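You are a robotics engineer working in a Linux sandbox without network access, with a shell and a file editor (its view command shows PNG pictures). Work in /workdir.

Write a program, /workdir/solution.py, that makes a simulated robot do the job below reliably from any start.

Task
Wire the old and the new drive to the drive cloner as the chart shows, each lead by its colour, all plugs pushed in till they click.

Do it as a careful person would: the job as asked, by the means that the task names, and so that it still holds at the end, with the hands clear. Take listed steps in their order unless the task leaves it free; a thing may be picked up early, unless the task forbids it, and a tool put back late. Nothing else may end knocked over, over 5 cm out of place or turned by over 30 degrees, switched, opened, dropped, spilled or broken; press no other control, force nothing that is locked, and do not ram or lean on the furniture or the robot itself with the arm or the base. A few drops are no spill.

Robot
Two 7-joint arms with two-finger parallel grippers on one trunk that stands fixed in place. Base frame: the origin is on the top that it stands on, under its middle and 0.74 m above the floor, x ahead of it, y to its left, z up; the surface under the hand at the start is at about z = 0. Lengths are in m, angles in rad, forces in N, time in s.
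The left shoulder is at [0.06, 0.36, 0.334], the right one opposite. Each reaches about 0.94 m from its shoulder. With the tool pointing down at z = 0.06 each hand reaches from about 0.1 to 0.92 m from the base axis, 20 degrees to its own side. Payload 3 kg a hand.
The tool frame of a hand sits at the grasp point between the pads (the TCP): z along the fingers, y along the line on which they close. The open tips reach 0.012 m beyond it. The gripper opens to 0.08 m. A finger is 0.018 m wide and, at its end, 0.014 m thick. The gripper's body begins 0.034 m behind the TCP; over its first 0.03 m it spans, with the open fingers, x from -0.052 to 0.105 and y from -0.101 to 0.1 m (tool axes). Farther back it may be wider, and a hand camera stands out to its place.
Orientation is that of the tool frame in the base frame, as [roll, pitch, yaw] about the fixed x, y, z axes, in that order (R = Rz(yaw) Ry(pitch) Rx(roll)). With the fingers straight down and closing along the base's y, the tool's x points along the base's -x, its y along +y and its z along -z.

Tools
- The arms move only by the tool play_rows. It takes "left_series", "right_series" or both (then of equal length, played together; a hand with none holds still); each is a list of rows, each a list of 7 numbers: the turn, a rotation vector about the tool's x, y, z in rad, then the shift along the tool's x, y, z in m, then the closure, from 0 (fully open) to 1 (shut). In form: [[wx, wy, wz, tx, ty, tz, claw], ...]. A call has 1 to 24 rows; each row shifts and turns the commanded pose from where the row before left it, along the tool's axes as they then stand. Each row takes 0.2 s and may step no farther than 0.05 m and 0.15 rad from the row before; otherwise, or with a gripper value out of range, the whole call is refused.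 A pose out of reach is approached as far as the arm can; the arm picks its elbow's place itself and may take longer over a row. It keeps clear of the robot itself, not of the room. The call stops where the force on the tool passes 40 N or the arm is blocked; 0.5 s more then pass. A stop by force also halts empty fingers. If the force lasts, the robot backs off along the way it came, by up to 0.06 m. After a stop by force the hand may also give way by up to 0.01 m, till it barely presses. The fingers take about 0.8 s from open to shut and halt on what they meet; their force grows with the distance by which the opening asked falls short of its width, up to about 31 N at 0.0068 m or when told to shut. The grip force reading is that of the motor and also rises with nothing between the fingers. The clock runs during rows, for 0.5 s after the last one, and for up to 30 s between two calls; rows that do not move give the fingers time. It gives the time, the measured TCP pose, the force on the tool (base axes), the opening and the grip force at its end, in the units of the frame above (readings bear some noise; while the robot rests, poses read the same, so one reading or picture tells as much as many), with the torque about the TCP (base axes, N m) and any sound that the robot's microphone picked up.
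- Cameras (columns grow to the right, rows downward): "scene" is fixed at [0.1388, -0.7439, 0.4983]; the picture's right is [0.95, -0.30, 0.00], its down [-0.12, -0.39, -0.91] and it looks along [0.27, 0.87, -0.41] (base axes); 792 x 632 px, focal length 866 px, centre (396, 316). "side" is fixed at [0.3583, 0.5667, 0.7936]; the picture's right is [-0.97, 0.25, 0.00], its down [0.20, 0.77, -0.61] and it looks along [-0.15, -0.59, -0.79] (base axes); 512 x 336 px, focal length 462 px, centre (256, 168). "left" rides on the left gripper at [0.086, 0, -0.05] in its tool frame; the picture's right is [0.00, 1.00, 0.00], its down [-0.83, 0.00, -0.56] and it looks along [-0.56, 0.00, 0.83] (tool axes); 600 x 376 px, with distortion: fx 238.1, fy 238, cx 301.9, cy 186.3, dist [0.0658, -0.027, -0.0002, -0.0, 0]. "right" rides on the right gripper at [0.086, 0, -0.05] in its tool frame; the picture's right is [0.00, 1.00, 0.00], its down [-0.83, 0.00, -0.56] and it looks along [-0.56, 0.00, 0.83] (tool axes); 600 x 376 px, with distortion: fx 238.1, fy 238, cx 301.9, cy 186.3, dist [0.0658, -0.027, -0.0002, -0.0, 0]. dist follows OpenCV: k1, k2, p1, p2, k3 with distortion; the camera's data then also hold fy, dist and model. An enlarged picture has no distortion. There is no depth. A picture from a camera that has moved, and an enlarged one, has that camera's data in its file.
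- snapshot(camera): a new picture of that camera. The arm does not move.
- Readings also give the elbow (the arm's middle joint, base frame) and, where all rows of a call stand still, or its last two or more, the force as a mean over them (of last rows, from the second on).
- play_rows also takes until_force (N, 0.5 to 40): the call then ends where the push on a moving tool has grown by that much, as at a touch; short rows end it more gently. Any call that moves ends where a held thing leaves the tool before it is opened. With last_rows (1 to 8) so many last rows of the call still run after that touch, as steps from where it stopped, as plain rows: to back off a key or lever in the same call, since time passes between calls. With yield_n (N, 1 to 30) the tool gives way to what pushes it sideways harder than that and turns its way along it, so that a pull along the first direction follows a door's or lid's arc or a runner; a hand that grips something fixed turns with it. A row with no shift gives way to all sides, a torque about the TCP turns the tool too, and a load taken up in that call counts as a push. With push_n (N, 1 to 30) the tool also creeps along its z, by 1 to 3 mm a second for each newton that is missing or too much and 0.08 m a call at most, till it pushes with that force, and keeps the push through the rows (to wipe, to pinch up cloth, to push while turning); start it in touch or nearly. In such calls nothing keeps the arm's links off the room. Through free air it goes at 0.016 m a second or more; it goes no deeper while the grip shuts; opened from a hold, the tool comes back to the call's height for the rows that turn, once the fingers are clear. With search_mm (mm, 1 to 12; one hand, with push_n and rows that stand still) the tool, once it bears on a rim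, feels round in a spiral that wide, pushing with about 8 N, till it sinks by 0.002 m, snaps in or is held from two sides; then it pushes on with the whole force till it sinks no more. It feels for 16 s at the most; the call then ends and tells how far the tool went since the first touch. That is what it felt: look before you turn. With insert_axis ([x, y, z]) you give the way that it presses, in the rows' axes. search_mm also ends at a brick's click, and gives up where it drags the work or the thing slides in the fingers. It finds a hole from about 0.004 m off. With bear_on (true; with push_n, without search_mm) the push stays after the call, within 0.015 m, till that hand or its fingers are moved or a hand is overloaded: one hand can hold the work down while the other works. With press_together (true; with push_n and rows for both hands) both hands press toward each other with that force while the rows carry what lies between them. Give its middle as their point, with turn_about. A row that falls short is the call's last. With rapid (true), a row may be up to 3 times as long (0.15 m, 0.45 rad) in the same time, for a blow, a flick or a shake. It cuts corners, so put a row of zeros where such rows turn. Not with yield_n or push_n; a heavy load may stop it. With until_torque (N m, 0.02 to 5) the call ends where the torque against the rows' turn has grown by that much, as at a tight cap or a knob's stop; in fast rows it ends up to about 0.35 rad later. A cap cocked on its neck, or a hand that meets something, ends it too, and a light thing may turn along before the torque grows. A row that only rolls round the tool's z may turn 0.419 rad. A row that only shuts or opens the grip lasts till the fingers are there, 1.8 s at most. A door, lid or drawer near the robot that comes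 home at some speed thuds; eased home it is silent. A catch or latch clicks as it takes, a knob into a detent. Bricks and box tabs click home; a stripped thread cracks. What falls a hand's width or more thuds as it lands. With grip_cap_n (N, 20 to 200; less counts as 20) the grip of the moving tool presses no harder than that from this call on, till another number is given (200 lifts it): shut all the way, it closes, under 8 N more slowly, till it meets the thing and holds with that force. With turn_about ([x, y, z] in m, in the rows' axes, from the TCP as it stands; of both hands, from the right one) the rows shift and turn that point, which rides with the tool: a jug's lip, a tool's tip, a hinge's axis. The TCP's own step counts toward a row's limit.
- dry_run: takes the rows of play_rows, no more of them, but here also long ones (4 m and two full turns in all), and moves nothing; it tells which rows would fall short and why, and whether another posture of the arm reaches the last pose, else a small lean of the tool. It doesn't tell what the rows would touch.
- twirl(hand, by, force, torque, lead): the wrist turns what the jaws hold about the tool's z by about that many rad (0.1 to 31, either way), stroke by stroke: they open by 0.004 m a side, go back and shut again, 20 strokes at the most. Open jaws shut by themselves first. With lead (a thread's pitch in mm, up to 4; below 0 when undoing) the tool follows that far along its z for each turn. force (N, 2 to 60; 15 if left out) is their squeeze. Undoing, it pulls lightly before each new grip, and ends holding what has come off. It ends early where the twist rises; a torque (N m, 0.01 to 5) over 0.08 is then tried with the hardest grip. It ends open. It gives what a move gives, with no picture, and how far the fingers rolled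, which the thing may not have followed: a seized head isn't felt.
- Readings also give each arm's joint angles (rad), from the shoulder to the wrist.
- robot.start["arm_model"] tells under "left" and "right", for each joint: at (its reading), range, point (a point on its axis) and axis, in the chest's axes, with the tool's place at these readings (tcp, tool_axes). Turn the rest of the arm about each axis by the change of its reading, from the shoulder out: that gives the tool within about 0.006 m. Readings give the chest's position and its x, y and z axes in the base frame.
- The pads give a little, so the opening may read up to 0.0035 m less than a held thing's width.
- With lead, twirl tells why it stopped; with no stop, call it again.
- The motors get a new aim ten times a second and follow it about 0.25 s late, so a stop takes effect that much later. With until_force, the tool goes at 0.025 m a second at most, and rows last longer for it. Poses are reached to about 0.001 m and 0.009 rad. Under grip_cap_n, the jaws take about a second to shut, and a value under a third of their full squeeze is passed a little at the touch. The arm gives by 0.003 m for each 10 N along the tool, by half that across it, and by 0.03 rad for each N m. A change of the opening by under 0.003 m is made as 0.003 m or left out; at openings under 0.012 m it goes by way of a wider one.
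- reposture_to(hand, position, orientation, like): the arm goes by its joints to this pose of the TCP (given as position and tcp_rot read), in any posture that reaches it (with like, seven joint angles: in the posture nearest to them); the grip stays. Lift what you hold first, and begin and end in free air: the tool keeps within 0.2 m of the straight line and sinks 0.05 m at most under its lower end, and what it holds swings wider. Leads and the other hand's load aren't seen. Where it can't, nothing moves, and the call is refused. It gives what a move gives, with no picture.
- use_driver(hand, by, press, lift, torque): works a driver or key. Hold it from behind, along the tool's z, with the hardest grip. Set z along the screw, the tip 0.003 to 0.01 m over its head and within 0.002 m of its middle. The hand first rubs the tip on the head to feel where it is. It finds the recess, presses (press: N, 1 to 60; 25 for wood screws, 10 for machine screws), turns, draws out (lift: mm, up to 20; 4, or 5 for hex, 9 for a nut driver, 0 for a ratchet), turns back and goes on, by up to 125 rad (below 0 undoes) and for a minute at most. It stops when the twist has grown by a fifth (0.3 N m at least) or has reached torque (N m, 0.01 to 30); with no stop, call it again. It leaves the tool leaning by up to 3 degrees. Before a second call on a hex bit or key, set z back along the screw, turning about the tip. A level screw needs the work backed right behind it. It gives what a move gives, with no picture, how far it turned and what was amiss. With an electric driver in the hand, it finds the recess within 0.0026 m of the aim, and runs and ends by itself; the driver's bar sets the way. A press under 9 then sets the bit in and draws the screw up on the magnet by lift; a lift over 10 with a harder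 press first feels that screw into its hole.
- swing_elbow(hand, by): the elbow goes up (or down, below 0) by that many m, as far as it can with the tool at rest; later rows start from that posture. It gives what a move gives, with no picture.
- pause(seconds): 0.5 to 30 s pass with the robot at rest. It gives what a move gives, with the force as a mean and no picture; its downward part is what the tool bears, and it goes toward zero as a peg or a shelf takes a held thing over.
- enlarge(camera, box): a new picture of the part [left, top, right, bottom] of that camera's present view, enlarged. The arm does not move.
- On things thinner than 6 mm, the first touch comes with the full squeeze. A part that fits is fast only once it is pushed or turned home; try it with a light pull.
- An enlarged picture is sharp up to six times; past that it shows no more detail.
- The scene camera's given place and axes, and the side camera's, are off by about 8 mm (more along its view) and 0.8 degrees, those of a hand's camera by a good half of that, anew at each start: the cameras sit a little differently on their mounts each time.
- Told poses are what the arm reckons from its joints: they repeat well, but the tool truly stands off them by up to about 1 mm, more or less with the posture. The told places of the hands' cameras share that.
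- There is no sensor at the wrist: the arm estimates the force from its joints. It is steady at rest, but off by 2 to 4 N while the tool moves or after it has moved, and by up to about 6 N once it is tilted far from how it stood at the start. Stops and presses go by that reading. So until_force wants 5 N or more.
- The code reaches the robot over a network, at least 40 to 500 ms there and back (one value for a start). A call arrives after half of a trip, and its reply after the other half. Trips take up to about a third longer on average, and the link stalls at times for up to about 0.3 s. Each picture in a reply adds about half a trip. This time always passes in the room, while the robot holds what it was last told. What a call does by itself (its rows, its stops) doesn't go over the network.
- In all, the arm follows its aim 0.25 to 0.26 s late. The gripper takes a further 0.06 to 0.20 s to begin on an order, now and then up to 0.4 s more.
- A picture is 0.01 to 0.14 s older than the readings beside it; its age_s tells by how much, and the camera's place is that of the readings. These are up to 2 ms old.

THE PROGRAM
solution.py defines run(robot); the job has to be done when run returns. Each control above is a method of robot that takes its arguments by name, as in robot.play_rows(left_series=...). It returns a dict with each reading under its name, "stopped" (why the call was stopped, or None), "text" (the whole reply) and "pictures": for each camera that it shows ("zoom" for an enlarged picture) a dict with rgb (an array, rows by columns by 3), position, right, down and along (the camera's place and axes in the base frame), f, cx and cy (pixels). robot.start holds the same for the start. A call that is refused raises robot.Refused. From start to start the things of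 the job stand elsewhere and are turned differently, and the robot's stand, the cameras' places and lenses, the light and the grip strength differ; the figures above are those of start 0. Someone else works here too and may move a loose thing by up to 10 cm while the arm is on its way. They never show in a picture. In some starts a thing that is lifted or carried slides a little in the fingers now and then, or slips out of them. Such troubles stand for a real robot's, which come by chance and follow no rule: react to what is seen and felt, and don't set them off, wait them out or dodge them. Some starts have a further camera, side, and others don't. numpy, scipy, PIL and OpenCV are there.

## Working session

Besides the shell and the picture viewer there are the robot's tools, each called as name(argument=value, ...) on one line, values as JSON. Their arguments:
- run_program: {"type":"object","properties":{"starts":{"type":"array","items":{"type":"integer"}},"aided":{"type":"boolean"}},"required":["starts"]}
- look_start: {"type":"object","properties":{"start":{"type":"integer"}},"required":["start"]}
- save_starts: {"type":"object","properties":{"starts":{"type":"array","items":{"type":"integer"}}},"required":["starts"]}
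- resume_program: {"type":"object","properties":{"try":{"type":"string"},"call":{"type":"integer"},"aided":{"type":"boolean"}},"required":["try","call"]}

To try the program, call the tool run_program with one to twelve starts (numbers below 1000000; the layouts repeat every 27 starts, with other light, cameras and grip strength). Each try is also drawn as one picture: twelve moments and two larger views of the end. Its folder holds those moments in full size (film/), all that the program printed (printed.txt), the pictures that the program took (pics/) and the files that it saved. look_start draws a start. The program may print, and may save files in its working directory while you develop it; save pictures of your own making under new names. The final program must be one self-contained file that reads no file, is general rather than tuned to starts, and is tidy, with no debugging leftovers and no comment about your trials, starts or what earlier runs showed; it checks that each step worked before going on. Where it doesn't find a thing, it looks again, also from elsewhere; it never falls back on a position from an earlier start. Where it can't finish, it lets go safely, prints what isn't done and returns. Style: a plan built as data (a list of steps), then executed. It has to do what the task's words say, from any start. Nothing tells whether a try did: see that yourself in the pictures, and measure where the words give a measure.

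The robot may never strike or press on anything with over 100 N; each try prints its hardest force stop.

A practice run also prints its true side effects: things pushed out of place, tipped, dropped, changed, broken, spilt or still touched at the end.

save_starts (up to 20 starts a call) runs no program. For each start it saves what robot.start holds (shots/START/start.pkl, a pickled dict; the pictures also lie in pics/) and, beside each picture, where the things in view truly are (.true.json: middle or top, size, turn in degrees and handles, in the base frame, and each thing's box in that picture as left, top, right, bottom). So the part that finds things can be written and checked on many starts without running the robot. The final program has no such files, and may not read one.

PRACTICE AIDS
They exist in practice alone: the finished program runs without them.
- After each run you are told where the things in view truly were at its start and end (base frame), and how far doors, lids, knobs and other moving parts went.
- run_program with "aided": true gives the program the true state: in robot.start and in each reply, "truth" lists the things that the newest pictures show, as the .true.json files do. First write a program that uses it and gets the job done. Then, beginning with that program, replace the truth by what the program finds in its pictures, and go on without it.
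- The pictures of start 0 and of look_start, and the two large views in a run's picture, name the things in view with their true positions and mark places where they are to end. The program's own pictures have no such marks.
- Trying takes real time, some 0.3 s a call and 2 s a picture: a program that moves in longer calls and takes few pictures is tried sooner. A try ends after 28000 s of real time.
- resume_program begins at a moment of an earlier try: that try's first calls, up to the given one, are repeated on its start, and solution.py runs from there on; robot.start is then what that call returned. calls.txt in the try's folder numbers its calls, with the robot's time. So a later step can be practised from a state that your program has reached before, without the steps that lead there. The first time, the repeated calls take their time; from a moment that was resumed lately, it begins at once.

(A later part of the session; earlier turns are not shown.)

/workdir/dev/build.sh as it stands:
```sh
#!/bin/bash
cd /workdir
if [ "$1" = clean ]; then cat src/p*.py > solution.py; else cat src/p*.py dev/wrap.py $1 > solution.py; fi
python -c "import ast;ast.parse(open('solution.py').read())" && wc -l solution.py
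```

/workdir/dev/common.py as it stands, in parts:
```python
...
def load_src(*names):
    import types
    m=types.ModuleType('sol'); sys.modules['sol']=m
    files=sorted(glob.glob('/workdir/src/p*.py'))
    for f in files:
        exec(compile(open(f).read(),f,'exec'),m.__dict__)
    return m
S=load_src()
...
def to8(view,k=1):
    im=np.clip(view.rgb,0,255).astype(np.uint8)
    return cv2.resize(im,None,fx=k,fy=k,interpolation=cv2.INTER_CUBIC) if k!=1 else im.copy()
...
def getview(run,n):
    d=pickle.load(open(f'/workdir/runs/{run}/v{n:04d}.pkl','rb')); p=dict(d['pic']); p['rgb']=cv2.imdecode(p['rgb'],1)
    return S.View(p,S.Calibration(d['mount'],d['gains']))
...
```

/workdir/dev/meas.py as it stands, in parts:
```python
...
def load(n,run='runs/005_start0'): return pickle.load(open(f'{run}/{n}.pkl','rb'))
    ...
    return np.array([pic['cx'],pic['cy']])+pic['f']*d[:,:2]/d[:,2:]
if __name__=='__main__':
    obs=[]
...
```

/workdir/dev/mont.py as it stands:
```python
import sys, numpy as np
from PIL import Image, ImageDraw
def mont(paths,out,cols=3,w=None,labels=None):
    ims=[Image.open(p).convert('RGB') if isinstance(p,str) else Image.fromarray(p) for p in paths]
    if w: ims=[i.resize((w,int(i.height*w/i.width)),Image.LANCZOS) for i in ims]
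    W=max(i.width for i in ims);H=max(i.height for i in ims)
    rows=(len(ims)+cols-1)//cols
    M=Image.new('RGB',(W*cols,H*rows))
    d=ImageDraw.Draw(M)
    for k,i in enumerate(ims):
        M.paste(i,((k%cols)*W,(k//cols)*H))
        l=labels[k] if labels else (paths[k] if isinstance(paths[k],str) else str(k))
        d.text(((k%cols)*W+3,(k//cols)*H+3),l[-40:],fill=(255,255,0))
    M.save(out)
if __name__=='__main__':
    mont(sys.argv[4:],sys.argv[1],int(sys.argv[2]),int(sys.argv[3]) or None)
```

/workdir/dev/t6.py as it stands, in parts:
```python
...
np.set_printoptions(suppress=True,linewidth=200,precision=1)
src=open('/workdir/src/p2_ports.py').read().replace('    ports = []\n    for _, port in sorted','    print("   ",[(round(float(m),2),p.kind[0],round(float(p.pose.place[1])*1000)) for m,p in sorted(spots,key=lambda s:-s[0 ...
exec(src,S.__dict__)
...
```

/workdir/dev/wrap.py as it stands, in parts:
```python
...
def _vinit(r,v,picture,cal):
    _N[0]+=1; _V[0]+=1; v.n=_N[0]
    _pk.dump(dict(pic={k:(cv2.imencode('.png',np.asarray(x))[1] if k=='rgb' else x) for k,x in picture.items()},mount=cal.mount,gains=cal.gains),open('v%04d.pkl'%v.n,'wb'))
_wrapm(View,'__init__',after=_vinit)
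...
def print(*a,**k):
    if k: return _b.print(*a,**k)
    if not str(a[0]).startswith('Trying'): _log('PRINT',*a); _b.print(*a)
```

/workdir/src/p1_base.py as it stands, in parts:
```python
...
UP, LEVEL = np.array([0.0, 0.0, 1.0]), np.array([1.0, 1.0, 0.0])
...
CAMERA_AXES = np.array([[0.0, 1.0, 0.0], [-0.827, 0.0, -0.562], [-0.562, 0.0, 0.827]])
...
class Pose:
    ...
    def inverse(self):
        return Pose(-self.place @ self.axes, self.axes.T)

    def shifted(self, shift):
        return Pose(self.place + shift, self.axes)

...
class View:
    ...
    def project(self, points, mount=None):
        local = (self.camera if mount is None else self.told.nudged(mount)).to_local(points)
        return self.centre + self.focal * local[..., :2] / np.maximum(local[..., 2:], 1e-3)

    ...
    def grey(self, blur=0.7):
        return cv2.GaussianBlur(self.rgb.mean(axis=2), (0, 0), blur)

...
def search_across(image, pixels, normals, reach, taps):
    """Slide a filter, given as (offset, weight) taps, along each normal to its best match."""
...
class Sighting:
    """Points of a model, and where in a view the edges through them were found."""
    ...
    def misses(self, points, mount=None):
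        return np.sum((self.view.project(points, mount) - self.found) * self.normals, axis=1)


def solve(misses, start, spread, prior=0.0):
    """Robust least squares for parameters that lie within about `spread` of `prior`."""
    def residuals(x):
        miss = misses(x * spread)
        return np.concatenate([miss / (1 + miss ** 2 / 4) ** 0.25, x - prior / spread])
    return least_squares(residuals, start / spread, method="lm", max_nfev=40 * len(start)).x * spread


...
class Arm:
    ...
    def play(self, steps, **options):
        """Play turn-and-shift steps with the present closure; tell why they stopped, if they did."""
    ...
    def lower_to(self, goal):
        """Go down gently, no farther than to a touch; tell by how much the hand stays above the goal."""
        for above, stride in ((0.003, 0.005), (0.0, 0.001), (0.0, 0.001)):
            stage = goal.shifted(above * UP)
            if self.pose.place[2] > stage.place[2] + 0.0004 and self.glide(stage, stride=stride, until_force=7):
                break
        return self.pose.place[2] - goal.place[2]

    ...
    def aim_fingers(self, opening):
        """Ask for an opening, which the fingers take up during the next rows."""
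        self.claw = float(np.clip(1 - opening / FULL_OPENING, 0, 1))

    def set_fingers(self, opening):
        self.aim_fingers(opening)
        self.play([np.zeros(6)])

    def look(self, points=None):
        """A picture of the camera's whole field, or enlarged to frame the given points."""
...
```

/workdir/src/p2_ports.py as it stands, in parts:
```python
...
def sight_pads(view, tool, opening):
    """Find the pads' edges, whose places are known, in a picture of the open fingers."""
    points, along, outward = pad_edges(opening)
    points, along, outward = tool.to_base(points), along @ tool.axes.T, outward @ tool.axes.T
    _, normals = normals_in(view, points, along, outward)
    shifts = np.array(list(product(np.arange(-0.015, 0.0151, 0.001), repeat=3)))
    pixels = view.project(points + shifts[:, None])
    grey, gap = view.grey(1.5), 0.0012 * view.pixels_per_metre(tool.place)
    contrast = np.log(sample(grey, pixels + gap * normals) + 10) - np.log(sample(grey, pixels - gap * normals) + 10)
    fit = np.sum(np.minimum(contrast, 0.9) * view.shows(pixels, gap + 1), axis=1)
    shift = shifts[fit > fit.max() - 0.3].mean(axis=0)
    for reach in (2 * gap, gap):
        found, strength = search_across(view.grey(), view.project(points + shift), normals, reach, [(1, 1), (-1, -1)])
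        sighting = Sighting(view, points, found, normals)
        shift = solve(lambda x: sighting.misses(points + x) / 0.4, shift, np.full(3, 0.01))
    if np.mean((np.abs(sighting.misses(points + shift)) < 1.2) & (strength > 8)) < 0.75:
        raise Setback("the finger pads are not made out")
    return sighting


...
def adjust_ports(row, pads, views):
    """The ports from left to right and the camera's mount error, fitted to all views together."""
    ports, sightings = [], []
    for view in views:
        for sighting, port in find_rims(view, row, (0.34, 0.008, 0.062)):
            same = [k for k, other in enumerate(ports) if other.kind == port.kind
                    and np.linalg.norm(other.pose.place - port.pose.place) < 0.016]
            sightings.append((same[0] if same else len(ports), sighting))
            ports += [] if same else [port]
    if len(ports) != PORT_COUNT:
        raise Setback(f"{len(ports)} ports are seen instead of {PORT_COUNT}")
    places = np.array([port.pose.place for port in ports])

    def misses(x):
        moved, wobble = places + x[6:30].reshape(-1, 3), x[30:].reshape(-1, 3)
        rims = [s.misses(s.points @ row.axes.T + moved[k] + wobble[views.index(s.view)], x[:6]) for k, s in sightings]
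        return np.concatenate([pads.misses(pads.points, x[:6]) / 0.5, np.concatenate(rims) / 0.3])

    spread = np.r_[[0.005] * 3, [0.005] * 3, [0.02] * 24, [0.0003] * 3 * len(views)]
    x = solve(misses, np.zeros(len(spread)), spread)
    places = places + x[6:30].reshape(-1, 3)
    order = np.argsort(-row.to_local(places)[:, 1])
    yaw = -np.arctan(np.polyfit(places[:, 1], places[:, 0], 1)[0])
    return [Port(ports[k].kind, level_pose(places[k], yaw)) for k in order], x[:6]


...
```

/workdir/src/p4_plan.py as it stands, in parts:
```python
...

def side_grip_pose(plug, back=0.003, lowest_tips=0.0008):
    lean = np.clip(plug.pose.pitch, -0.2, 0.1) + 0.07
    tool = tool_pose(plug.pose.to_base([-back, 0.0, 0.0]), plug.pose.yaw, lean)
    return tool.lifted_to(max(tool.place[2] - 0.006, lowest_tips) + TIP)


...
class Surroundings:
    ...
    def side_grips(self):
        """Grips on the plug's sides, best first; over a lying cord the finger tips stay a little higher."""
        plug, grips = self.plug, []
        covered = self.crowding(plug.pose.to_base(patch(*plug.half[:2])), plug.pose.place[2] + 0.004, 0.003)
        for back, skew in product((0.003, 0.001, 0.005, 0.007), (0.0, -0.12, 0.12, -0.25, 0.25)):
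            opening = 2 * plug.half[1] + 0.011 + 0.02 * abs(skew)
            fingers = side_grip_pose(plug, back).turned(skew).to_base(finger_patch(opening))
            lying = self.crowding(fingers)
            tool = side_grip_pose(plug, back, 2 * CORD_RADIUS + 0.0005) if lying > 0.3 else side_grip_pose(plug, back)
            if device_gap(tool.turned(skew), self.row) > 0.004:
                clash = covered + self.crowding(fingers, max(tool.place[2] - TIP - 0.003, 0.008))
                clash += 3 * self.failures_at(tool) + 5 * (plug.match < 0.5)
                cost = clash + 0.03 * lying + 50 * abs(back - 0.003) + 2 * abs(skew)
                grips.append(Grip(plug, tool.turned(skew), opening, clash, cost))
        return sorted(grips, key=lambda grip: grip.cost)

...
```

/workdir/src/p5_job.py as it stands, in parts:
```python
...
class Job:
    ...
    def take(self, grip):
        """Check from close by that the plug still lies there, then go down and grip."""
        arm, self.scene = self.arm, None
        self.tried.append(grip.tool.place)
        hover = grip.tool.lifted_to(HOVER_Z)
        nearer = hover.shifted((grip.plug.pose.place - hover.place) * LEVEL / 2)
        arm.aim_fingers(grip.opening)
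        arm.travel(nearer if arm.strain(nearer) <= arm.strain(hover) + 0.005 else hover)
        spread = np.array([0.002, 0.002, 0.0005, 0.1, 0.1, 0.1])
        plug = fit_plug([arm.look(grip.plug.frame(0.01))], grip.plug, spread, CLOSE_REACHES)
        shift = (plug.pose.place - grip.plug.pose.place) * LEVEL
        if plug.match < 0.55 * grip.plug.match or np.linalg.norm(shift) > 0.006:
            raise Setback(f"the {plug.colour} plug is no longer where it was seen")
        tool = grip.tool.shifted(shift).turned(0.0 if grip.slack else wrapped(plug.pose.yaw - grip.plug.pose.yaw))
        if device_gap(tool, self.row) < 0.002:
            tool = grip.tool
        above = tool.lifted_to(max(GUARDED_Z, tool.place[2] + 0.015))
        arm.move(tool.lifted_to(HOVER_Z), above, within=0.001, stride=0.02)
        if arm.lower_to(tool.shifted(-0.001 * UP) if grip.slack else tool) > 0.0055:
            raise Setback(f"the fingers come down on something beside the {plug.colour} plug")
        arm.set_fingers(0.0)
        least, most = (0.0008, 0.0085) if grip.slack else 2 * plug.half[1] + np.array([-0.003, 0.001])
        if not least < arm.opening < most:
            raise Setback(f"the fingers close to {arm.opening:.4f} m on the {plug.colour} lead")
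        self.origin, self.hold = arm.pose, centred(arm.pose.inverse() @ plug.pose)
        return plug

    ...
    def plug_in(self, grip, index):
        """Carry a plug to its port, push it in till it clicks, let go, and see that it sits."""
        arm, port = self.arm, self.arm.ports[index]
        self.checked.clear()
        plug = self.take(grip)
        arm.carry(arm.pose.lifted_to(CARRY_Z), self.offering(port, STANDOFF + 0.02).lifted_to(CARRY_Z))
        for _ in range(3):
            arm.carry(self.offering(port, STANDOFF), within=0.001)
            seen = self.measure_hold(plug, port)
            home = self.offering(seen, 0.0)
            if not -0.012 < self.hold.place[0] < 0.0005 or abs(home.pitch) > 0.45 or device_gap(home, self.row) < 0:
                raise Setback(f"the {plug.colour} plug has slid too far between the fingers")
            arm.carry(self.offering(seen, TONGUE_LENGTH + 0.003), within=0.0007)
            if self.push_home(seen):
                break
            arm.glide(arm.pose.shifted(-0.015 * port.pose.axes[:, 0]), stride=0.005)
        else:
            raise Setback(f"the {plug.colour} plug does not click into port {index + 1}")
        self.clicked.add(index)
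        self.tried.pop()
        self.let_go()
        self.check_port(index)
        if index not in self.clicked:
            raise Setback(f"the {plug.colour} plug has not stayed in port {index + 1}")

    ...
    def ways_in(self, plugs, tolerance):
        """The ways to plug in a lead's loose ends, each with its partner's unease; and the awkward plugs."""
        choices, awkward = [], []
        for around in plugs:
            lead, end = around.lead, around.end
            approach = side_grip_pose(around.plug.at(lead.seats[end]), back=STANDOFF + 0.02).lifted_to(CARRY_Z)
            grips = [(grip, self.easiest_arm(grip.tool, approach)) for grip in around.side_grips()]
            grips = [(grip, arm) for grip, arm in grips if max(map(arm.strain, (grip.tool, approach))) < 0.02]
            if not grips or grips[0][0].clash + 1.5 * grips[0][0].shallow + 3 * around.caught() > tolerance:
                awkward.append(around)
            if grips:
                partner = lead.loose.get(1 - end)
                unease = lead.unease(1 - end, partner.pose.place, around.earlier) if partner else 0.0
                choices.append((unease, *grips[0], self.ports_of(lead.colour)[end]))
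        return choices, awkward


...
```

View /workdir/dev/m1.png

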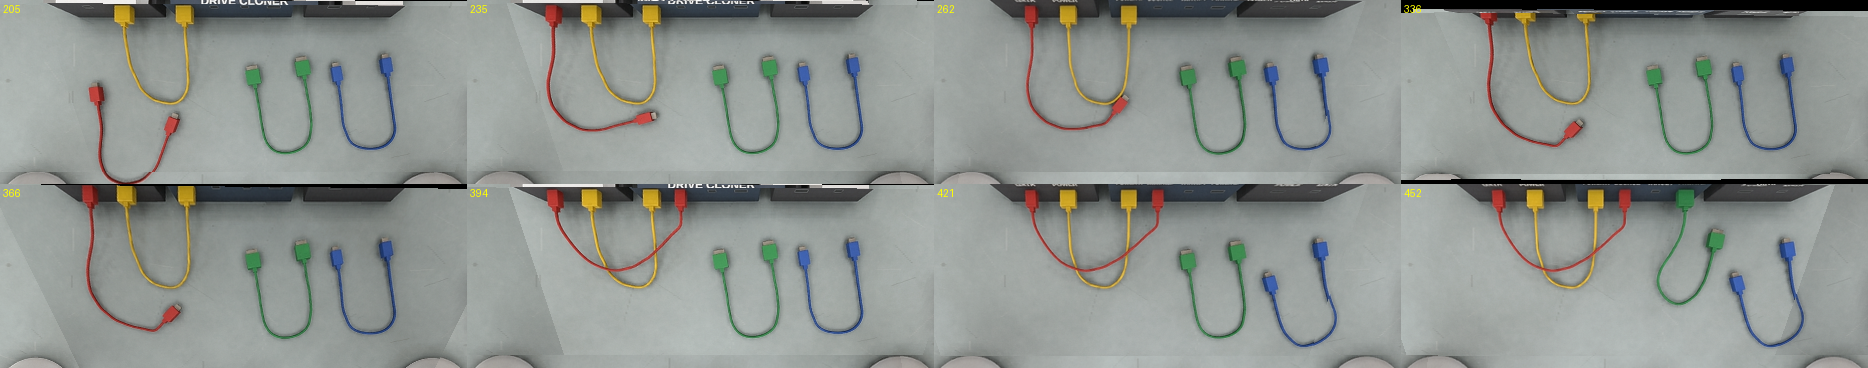

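```bash
cd /workdir && head -8 runs/016_start17/log.txt | cut -c1-150; ls runs/016_start17/v00[0-5]*; cd dev && python - <<'E'
from common import *
ims=[to8(getview('016_start17',n)) for n in (12,21,35)]
import os
ns=sorted(int(f[-8:-4]) for f in glob.glob('/workdir/runs/016_start17/v00[3-7]*.pkl'))
for n in ns:
    v=getview('016_start17',n)
    print(n,round(v.focal),v.camera.place.round(3))
mont(ims,'m1.png',3,None,['12','21','35'])
E
```

```text
[12 t=16] SETBACK in find_ports the finger pads are not made out
[21 t=24] SETBACK in find_ports the finger pads are not made out
[35 t=36] SETBACK in find_ports the finger pads are not made out
[52 t=51] ports left mount [2.1, 0.2, 9.9, 2.8, -5.3, -7.5] [[416.3, 180.3, 35.3], [415.9, 120.2, 35.7], [415.8, 21.9, 35.5], [415.4, -25.2, 35.8], [4
[72 t=76] ports right mount [1.9, 2.6, 7.9, -0.2, -5.1, -2.3] [[414.3, 179.1, 36.4], [414.5, 119.4, 36.2], [414.7, 21.4, 36.0], [414.5, -25.6, 36.3], 
[76 t=81] wiring ['red', 'yellow', 'yellow', 'red', 'blue', 'green', 'green', 'blue']
[88 t=94] survey right [79, 82, 85, 88]
[88 t=94]        red [322.7, 147.5, 6.6] yaw 34 pitch -2 roll 9 m1.00
runs/016_start17/v0007.pkl
runs/016_start17/v0011.pkl
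runs/016_start17/v0012.pkl
runs/016_start17/v0016.pkl
runs/016_start17/v0020.pkl
runs/016_start17/v0021.pkl
runs/016_start17/v0026.pkl
runs/016_start17/v0030.pkl
runs/016_start17/v0034.pkl
runs/016_start17/v0035.pkl
runs/016_start17/v0039.pkl
runs/016_start17/v0042.pkl
runs/016_start17/v0045.pkl
runs/016_start17/v0048.pkl
runs/016_start17/v0049.pkl
runs/016_start17/v0052.pkl
runs/016_start17/v0058.pkl
runs/016_start17/v0059.pkl
30 442 [0.249 0.049 0.212]
34 347 [ 0.288 -0.046  0.182]
35 351 [ 0.288 -0.046  0.182]
39 442 [0.25  0.093 0.212]
42 397 [0.289 0.037 0.212]
45 442 [ 0.248 -0.047  0.212]
48 397 [ 0.287 -0.132  0.212]
49 351 [ 0.287 -0.132  0.212]
52 442 [ 0.247 -0.187  0.212]
58 347 [ 0.285 -0.249  0.179]
59 351 [ 0.285 -0.249  0.179]
63 444 [ 0.245 -0.169  0.209]
66 397 [ 0.285 -0.05   0.209]
69 442 [0.246 0.07  0.209]
72 397 [0.286 0.15  0.208]
75 242 [ 0.421 -0.048  0.374]
76 424 [ 0.421 -0.048  0.374]
79 242 [0.258 0.151 0.311]
```

View /workdir/dev/m1.png

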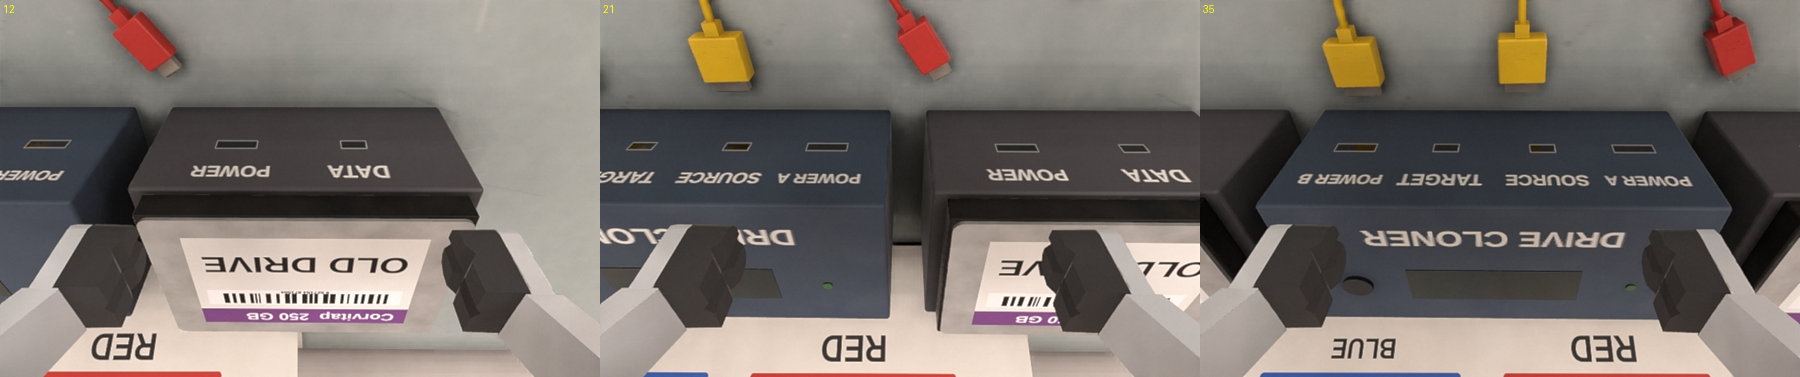

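```bash
cd /workdir/dev && cat > t11.py <<'E'
from common import *
import inspect,re
def padviews():
    for f in sorted(glob.glob('/workdir/runs/01[5-9]_start*/v00[0-7]*.pkl')+glob.glob('/workdir/runs/0[2-9]*_start*/v00[0-7]*.pkl')):
        d=pickle.load(open(f,'rb'))
        if abs(d['pic']['f']-351)<2.5 and not d['mount'].any():
            run=f.split('/')[-2]; n=int(f[-8:-4])
            import os
            if os.path.exists(f.replace('%04d.pkl'%n,'%04d.pkl'%(n-1))): yield run,n,getview(run,n)
def tool_of(v): return v.told @ S.Pose(S.CAMERA_PLACE,S.Rotation.from_matrix(S.CAMERA_AXES.T).as_matrix()).inverse()
if __name__=='__main__':
    ims=[];labs=[]
    for run,n,v in padviews():
        tool=tool_of(v); keep={}
        sv=S.solve
        def sv2(m,st,sp,*a): r=sv(m,st,sp,*a); keep['shift']=r; keep['m']=m(r)*0.4; return r
        S.solve=sv2
        sa=S.search_across
        def sa2(*a): r=sa(*a); keep['found'],keep['st']=r; return r
        S.search_across=sa2
        try: S.sight_pads(v,tool,0.08); ok=True
        except S.Setback: ok=False
        S.solve=sv; S.search_across=sa
        share=np.mean((np.abs(keep['m'])<1.2)&(keep['st']>8))
        print(run,n,ok,'%.2f'%share,(keep['shift']@tool.axes*1000).round(1),'rms %.2f'%np.sqrt(np.mean(keep['m']**2)),'minst %.0f'%keep['st'].min())
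        if share<0.9:
            im=to8(v,2)
            for p,m in zip(keep['found'],keep['m']): cv2.circle(im,tuple(((p+.5)*2).astype(int).tolist()),2,(0,255,0) if abs(m)<1.2 else (255,0,0),-1)
            ims.append(im[400:]); labs.append(f'{run} {n}')
    if ims: mont(ims[:4],'m1.png',1,None,labs)
E
python t11.py
```

```text
015_start0 11 True 1.00 [5.8 1.3 0.3] rms 0.40 minst 61
015_start0 32 True 1.00 [ 6.8 -2.4  0.5] rms 0.37 minst 56
015_start13 11 True 0.95 [-4.5  0.5  1.4] rms 0.91 minst 58
015_start13 29 True 1.00 [2.5 6.1 1.7] rms 0.19 minst 54
015_start20 11 True 1.00 [-1.7 -4.4  2.2] rms 0.27 minst 53
015_start20 32 True 1.00 [-6.2 -0.3  9.2] rms 0.14 minst 66
015_start8 11 True 1.00 [ 2.3 -0.6 -0.5] rms 0.34 minst 80
015_start8 32 True 1.00 [-1.5  1.4 -0.6] rms 0.54 minst 56
016_start1 12 True 1.00 [2.  0.6 0.7] rms 0.33 minst 77
016_start1 31 True 1.00 [-3.  -4.2  3.4] rms 0.70 minst 71
016_start11 11 True 1.00 [-0.4 -6.9  1.5] rms 0.49 minst 53
016_start11 29 True 1.00 [ 3.4  2.2 -3.5] rms 0.28 minst 62
016_start14 12 True 1.00 [ 5.1  4.8 -4.4] rms 0.19 minst 63
016_start14 31 True 0.95 [-0.7 -2.8  0.5] rms 0.84 minst 77
016_start17 12 False 0.72 [ 5.  -1.4 -6. ] rms 1.60 minst 57
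016_start17 21 False 0.72 [ 4.9 -1.4 -6. ] rms 1.75 minst 57
016_start17 35 False 0.72 [ 5.  -1.4 -6. ] rms 1.71 minst 54
016_start17 49 False 0.72 [ 5.  -1.4 -6. ] rms 1.59 minst 54
016_start17 59 True 1.00 [ 6.7 -1.3 -6. ] rms 0.59 minst 69
016_start2 11 True 1.00 [-4.9  6.5  7.6] rms 0.19 minst 79
016_start2 29 True 1.00 [ 2.6  2.1 -5.2] rms 0.45 minst 60
016_start3 11 True 1.00 [ 2.1 -0.   3.6] rms 0.14 minst 82
016_start3 31 True 0.97 [ 4.5 -3.3 -5.9] rms 0.82 minst 83
016_start8 11 True 1.00 [ 2.3 -0.6 -0.5] rms 0.34 minst 80
016_start8 31 True 1.00 [-1.5  1.4 -0.6] rms 0.54 minst 58
016_start9 11 True 1.00 [-2.1  2.1  1.6] rms 0.64 minst 68
016_start9 32 True 1.00 [-4.  -3.1  7.8] rms 0.69 minst 59
```

View /workdir/dev/m1.png

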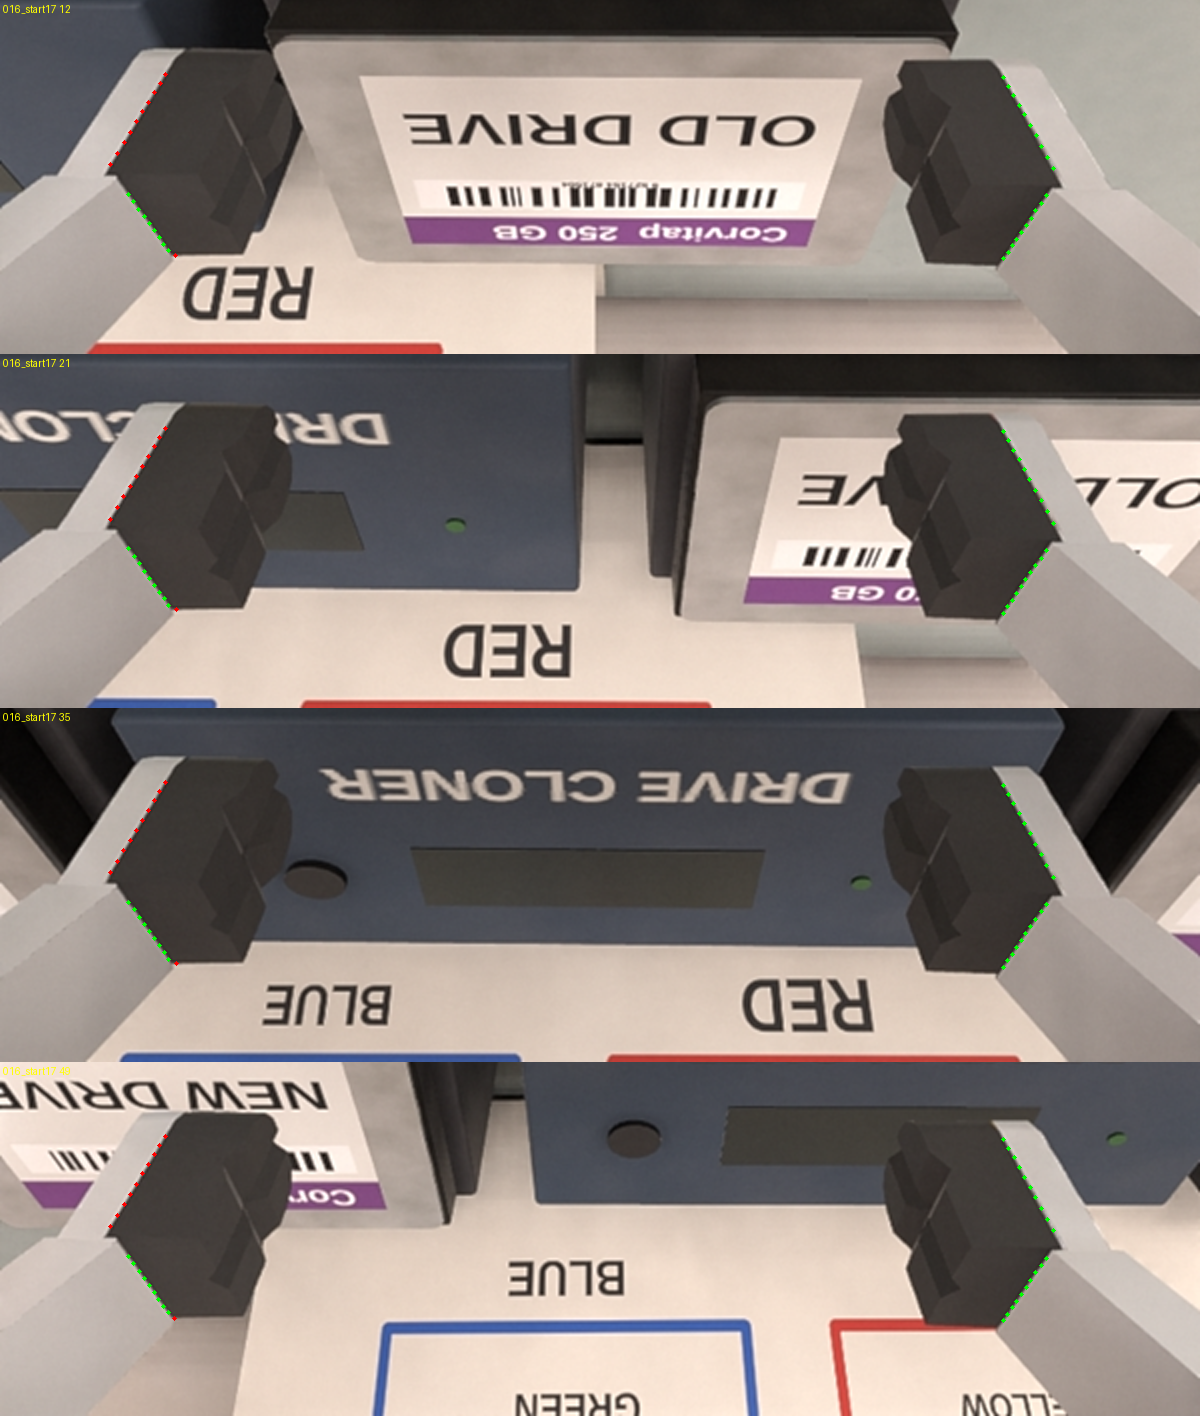

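```bash
cd /workdir && cat > dev/ed.py <<'E'
p1,p2,p3,p4,p5=['/workdir/src/'+n for n in ('p1_base.py','p2_ports.py','p3_leads.py','p4_plan.py','p5_job.py')]
def sub(path,a,b):
    s=open(path).read(); assert s.count(a)==1,(path,s.count(a),a); open(path,'w').write(s.replace(a,b))
E
cd dev && python - <<'E'
from ed import *
sub(p2,'''    shift = shifts[fit > fit.max() - 0.3].mean(axis=0)
    for reach in (2 * gap, gap):
        found, strength = search_across(view.grey(), view.project(points + shift), normals, reach, [(1, 1), (-1, -1)])
        sighting = Sighting(view, points, found, normals)
        shift = solve(lambda x: sighting.misses(points + x) / 0.4, shift, np.full(3, 0.01))
    if np.mean((np.abs(sighting.misses(points + shift)) < 1.2) & (strength > 8)) < 0.75:
''','''    mount = np.r_[-shifts[fit > fit.max() - 0.3].mean(axis=0) @ view.told.axes, np.zeros(3)]
    for reach in (2 * gap, gap):
        found, strength = search_across(view.grey(), view.project(points, mount), normals, reach, [(1, 1), (-1, -1)])
        sighting = Sighting(view, points, found, normals)
        mount = solve(lambda x: sighting.misses(points, x) / 0.4, mount, np.full(6, 0.01))
    if np.mean((np.abs(sighting.misses(points, mount)) < 1.2) & (strength > 8)) < 0.75:
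''')
sub(p2,'np.r_[[0.005] * 3, [0.005] * 3,','np.r_[[0.005] * 3, [0.008] * 3,')
sub(p4,'def side_grip_pose(plug, back=0.003,','def side_grip_pose(plug, back=0.004,')
sub(p4,'product((0.003, 0.001, 0.005, 0.007),','product((0.004, 0.002, 0.006, 0.008),')
sub(p4,'50 * abs(back - 0.003)','50 * abs(back - 0.004)')
sub(p5,'-0.012 < self.hold.place[0] < 0.0005','-0.013 < self.hold.place[0] < 0.0025')
sub(p5,'1.5 * grips[0][0].shallow','2.5 * grips[0][0].shallow')
sub(p5,'arm.lower_to(tool.shifted(-0.001 * UP) if grip.slack else tool)','arm.lower_to(tool)')
sub(p1,'''        self.aim_fingers(opening)
        self.play([np.zeros(6)])
''','''        self.aim_fingers(opening)
        if self.play([np.zeros(6)]):
            self.play([np.zeros(6)])
''')
E
sed -i 's/(keep\[.shift.\]@tool.axes\*1000)/(keep["shift"]*1000)/' t11.py && python t11.py | awk '{print $3,$4,$(NF-2)}' | sort | uniq -c | sort -k4 | tail -5; cd .. && dev/build.sh
```

```text
      4 True 1.00 0.08
      3 True 1.00 0.09
      9 True 1.00 0.10
      8 True 1.00 0.11
      3 True 1.00 0.12
1488 solution.py
```

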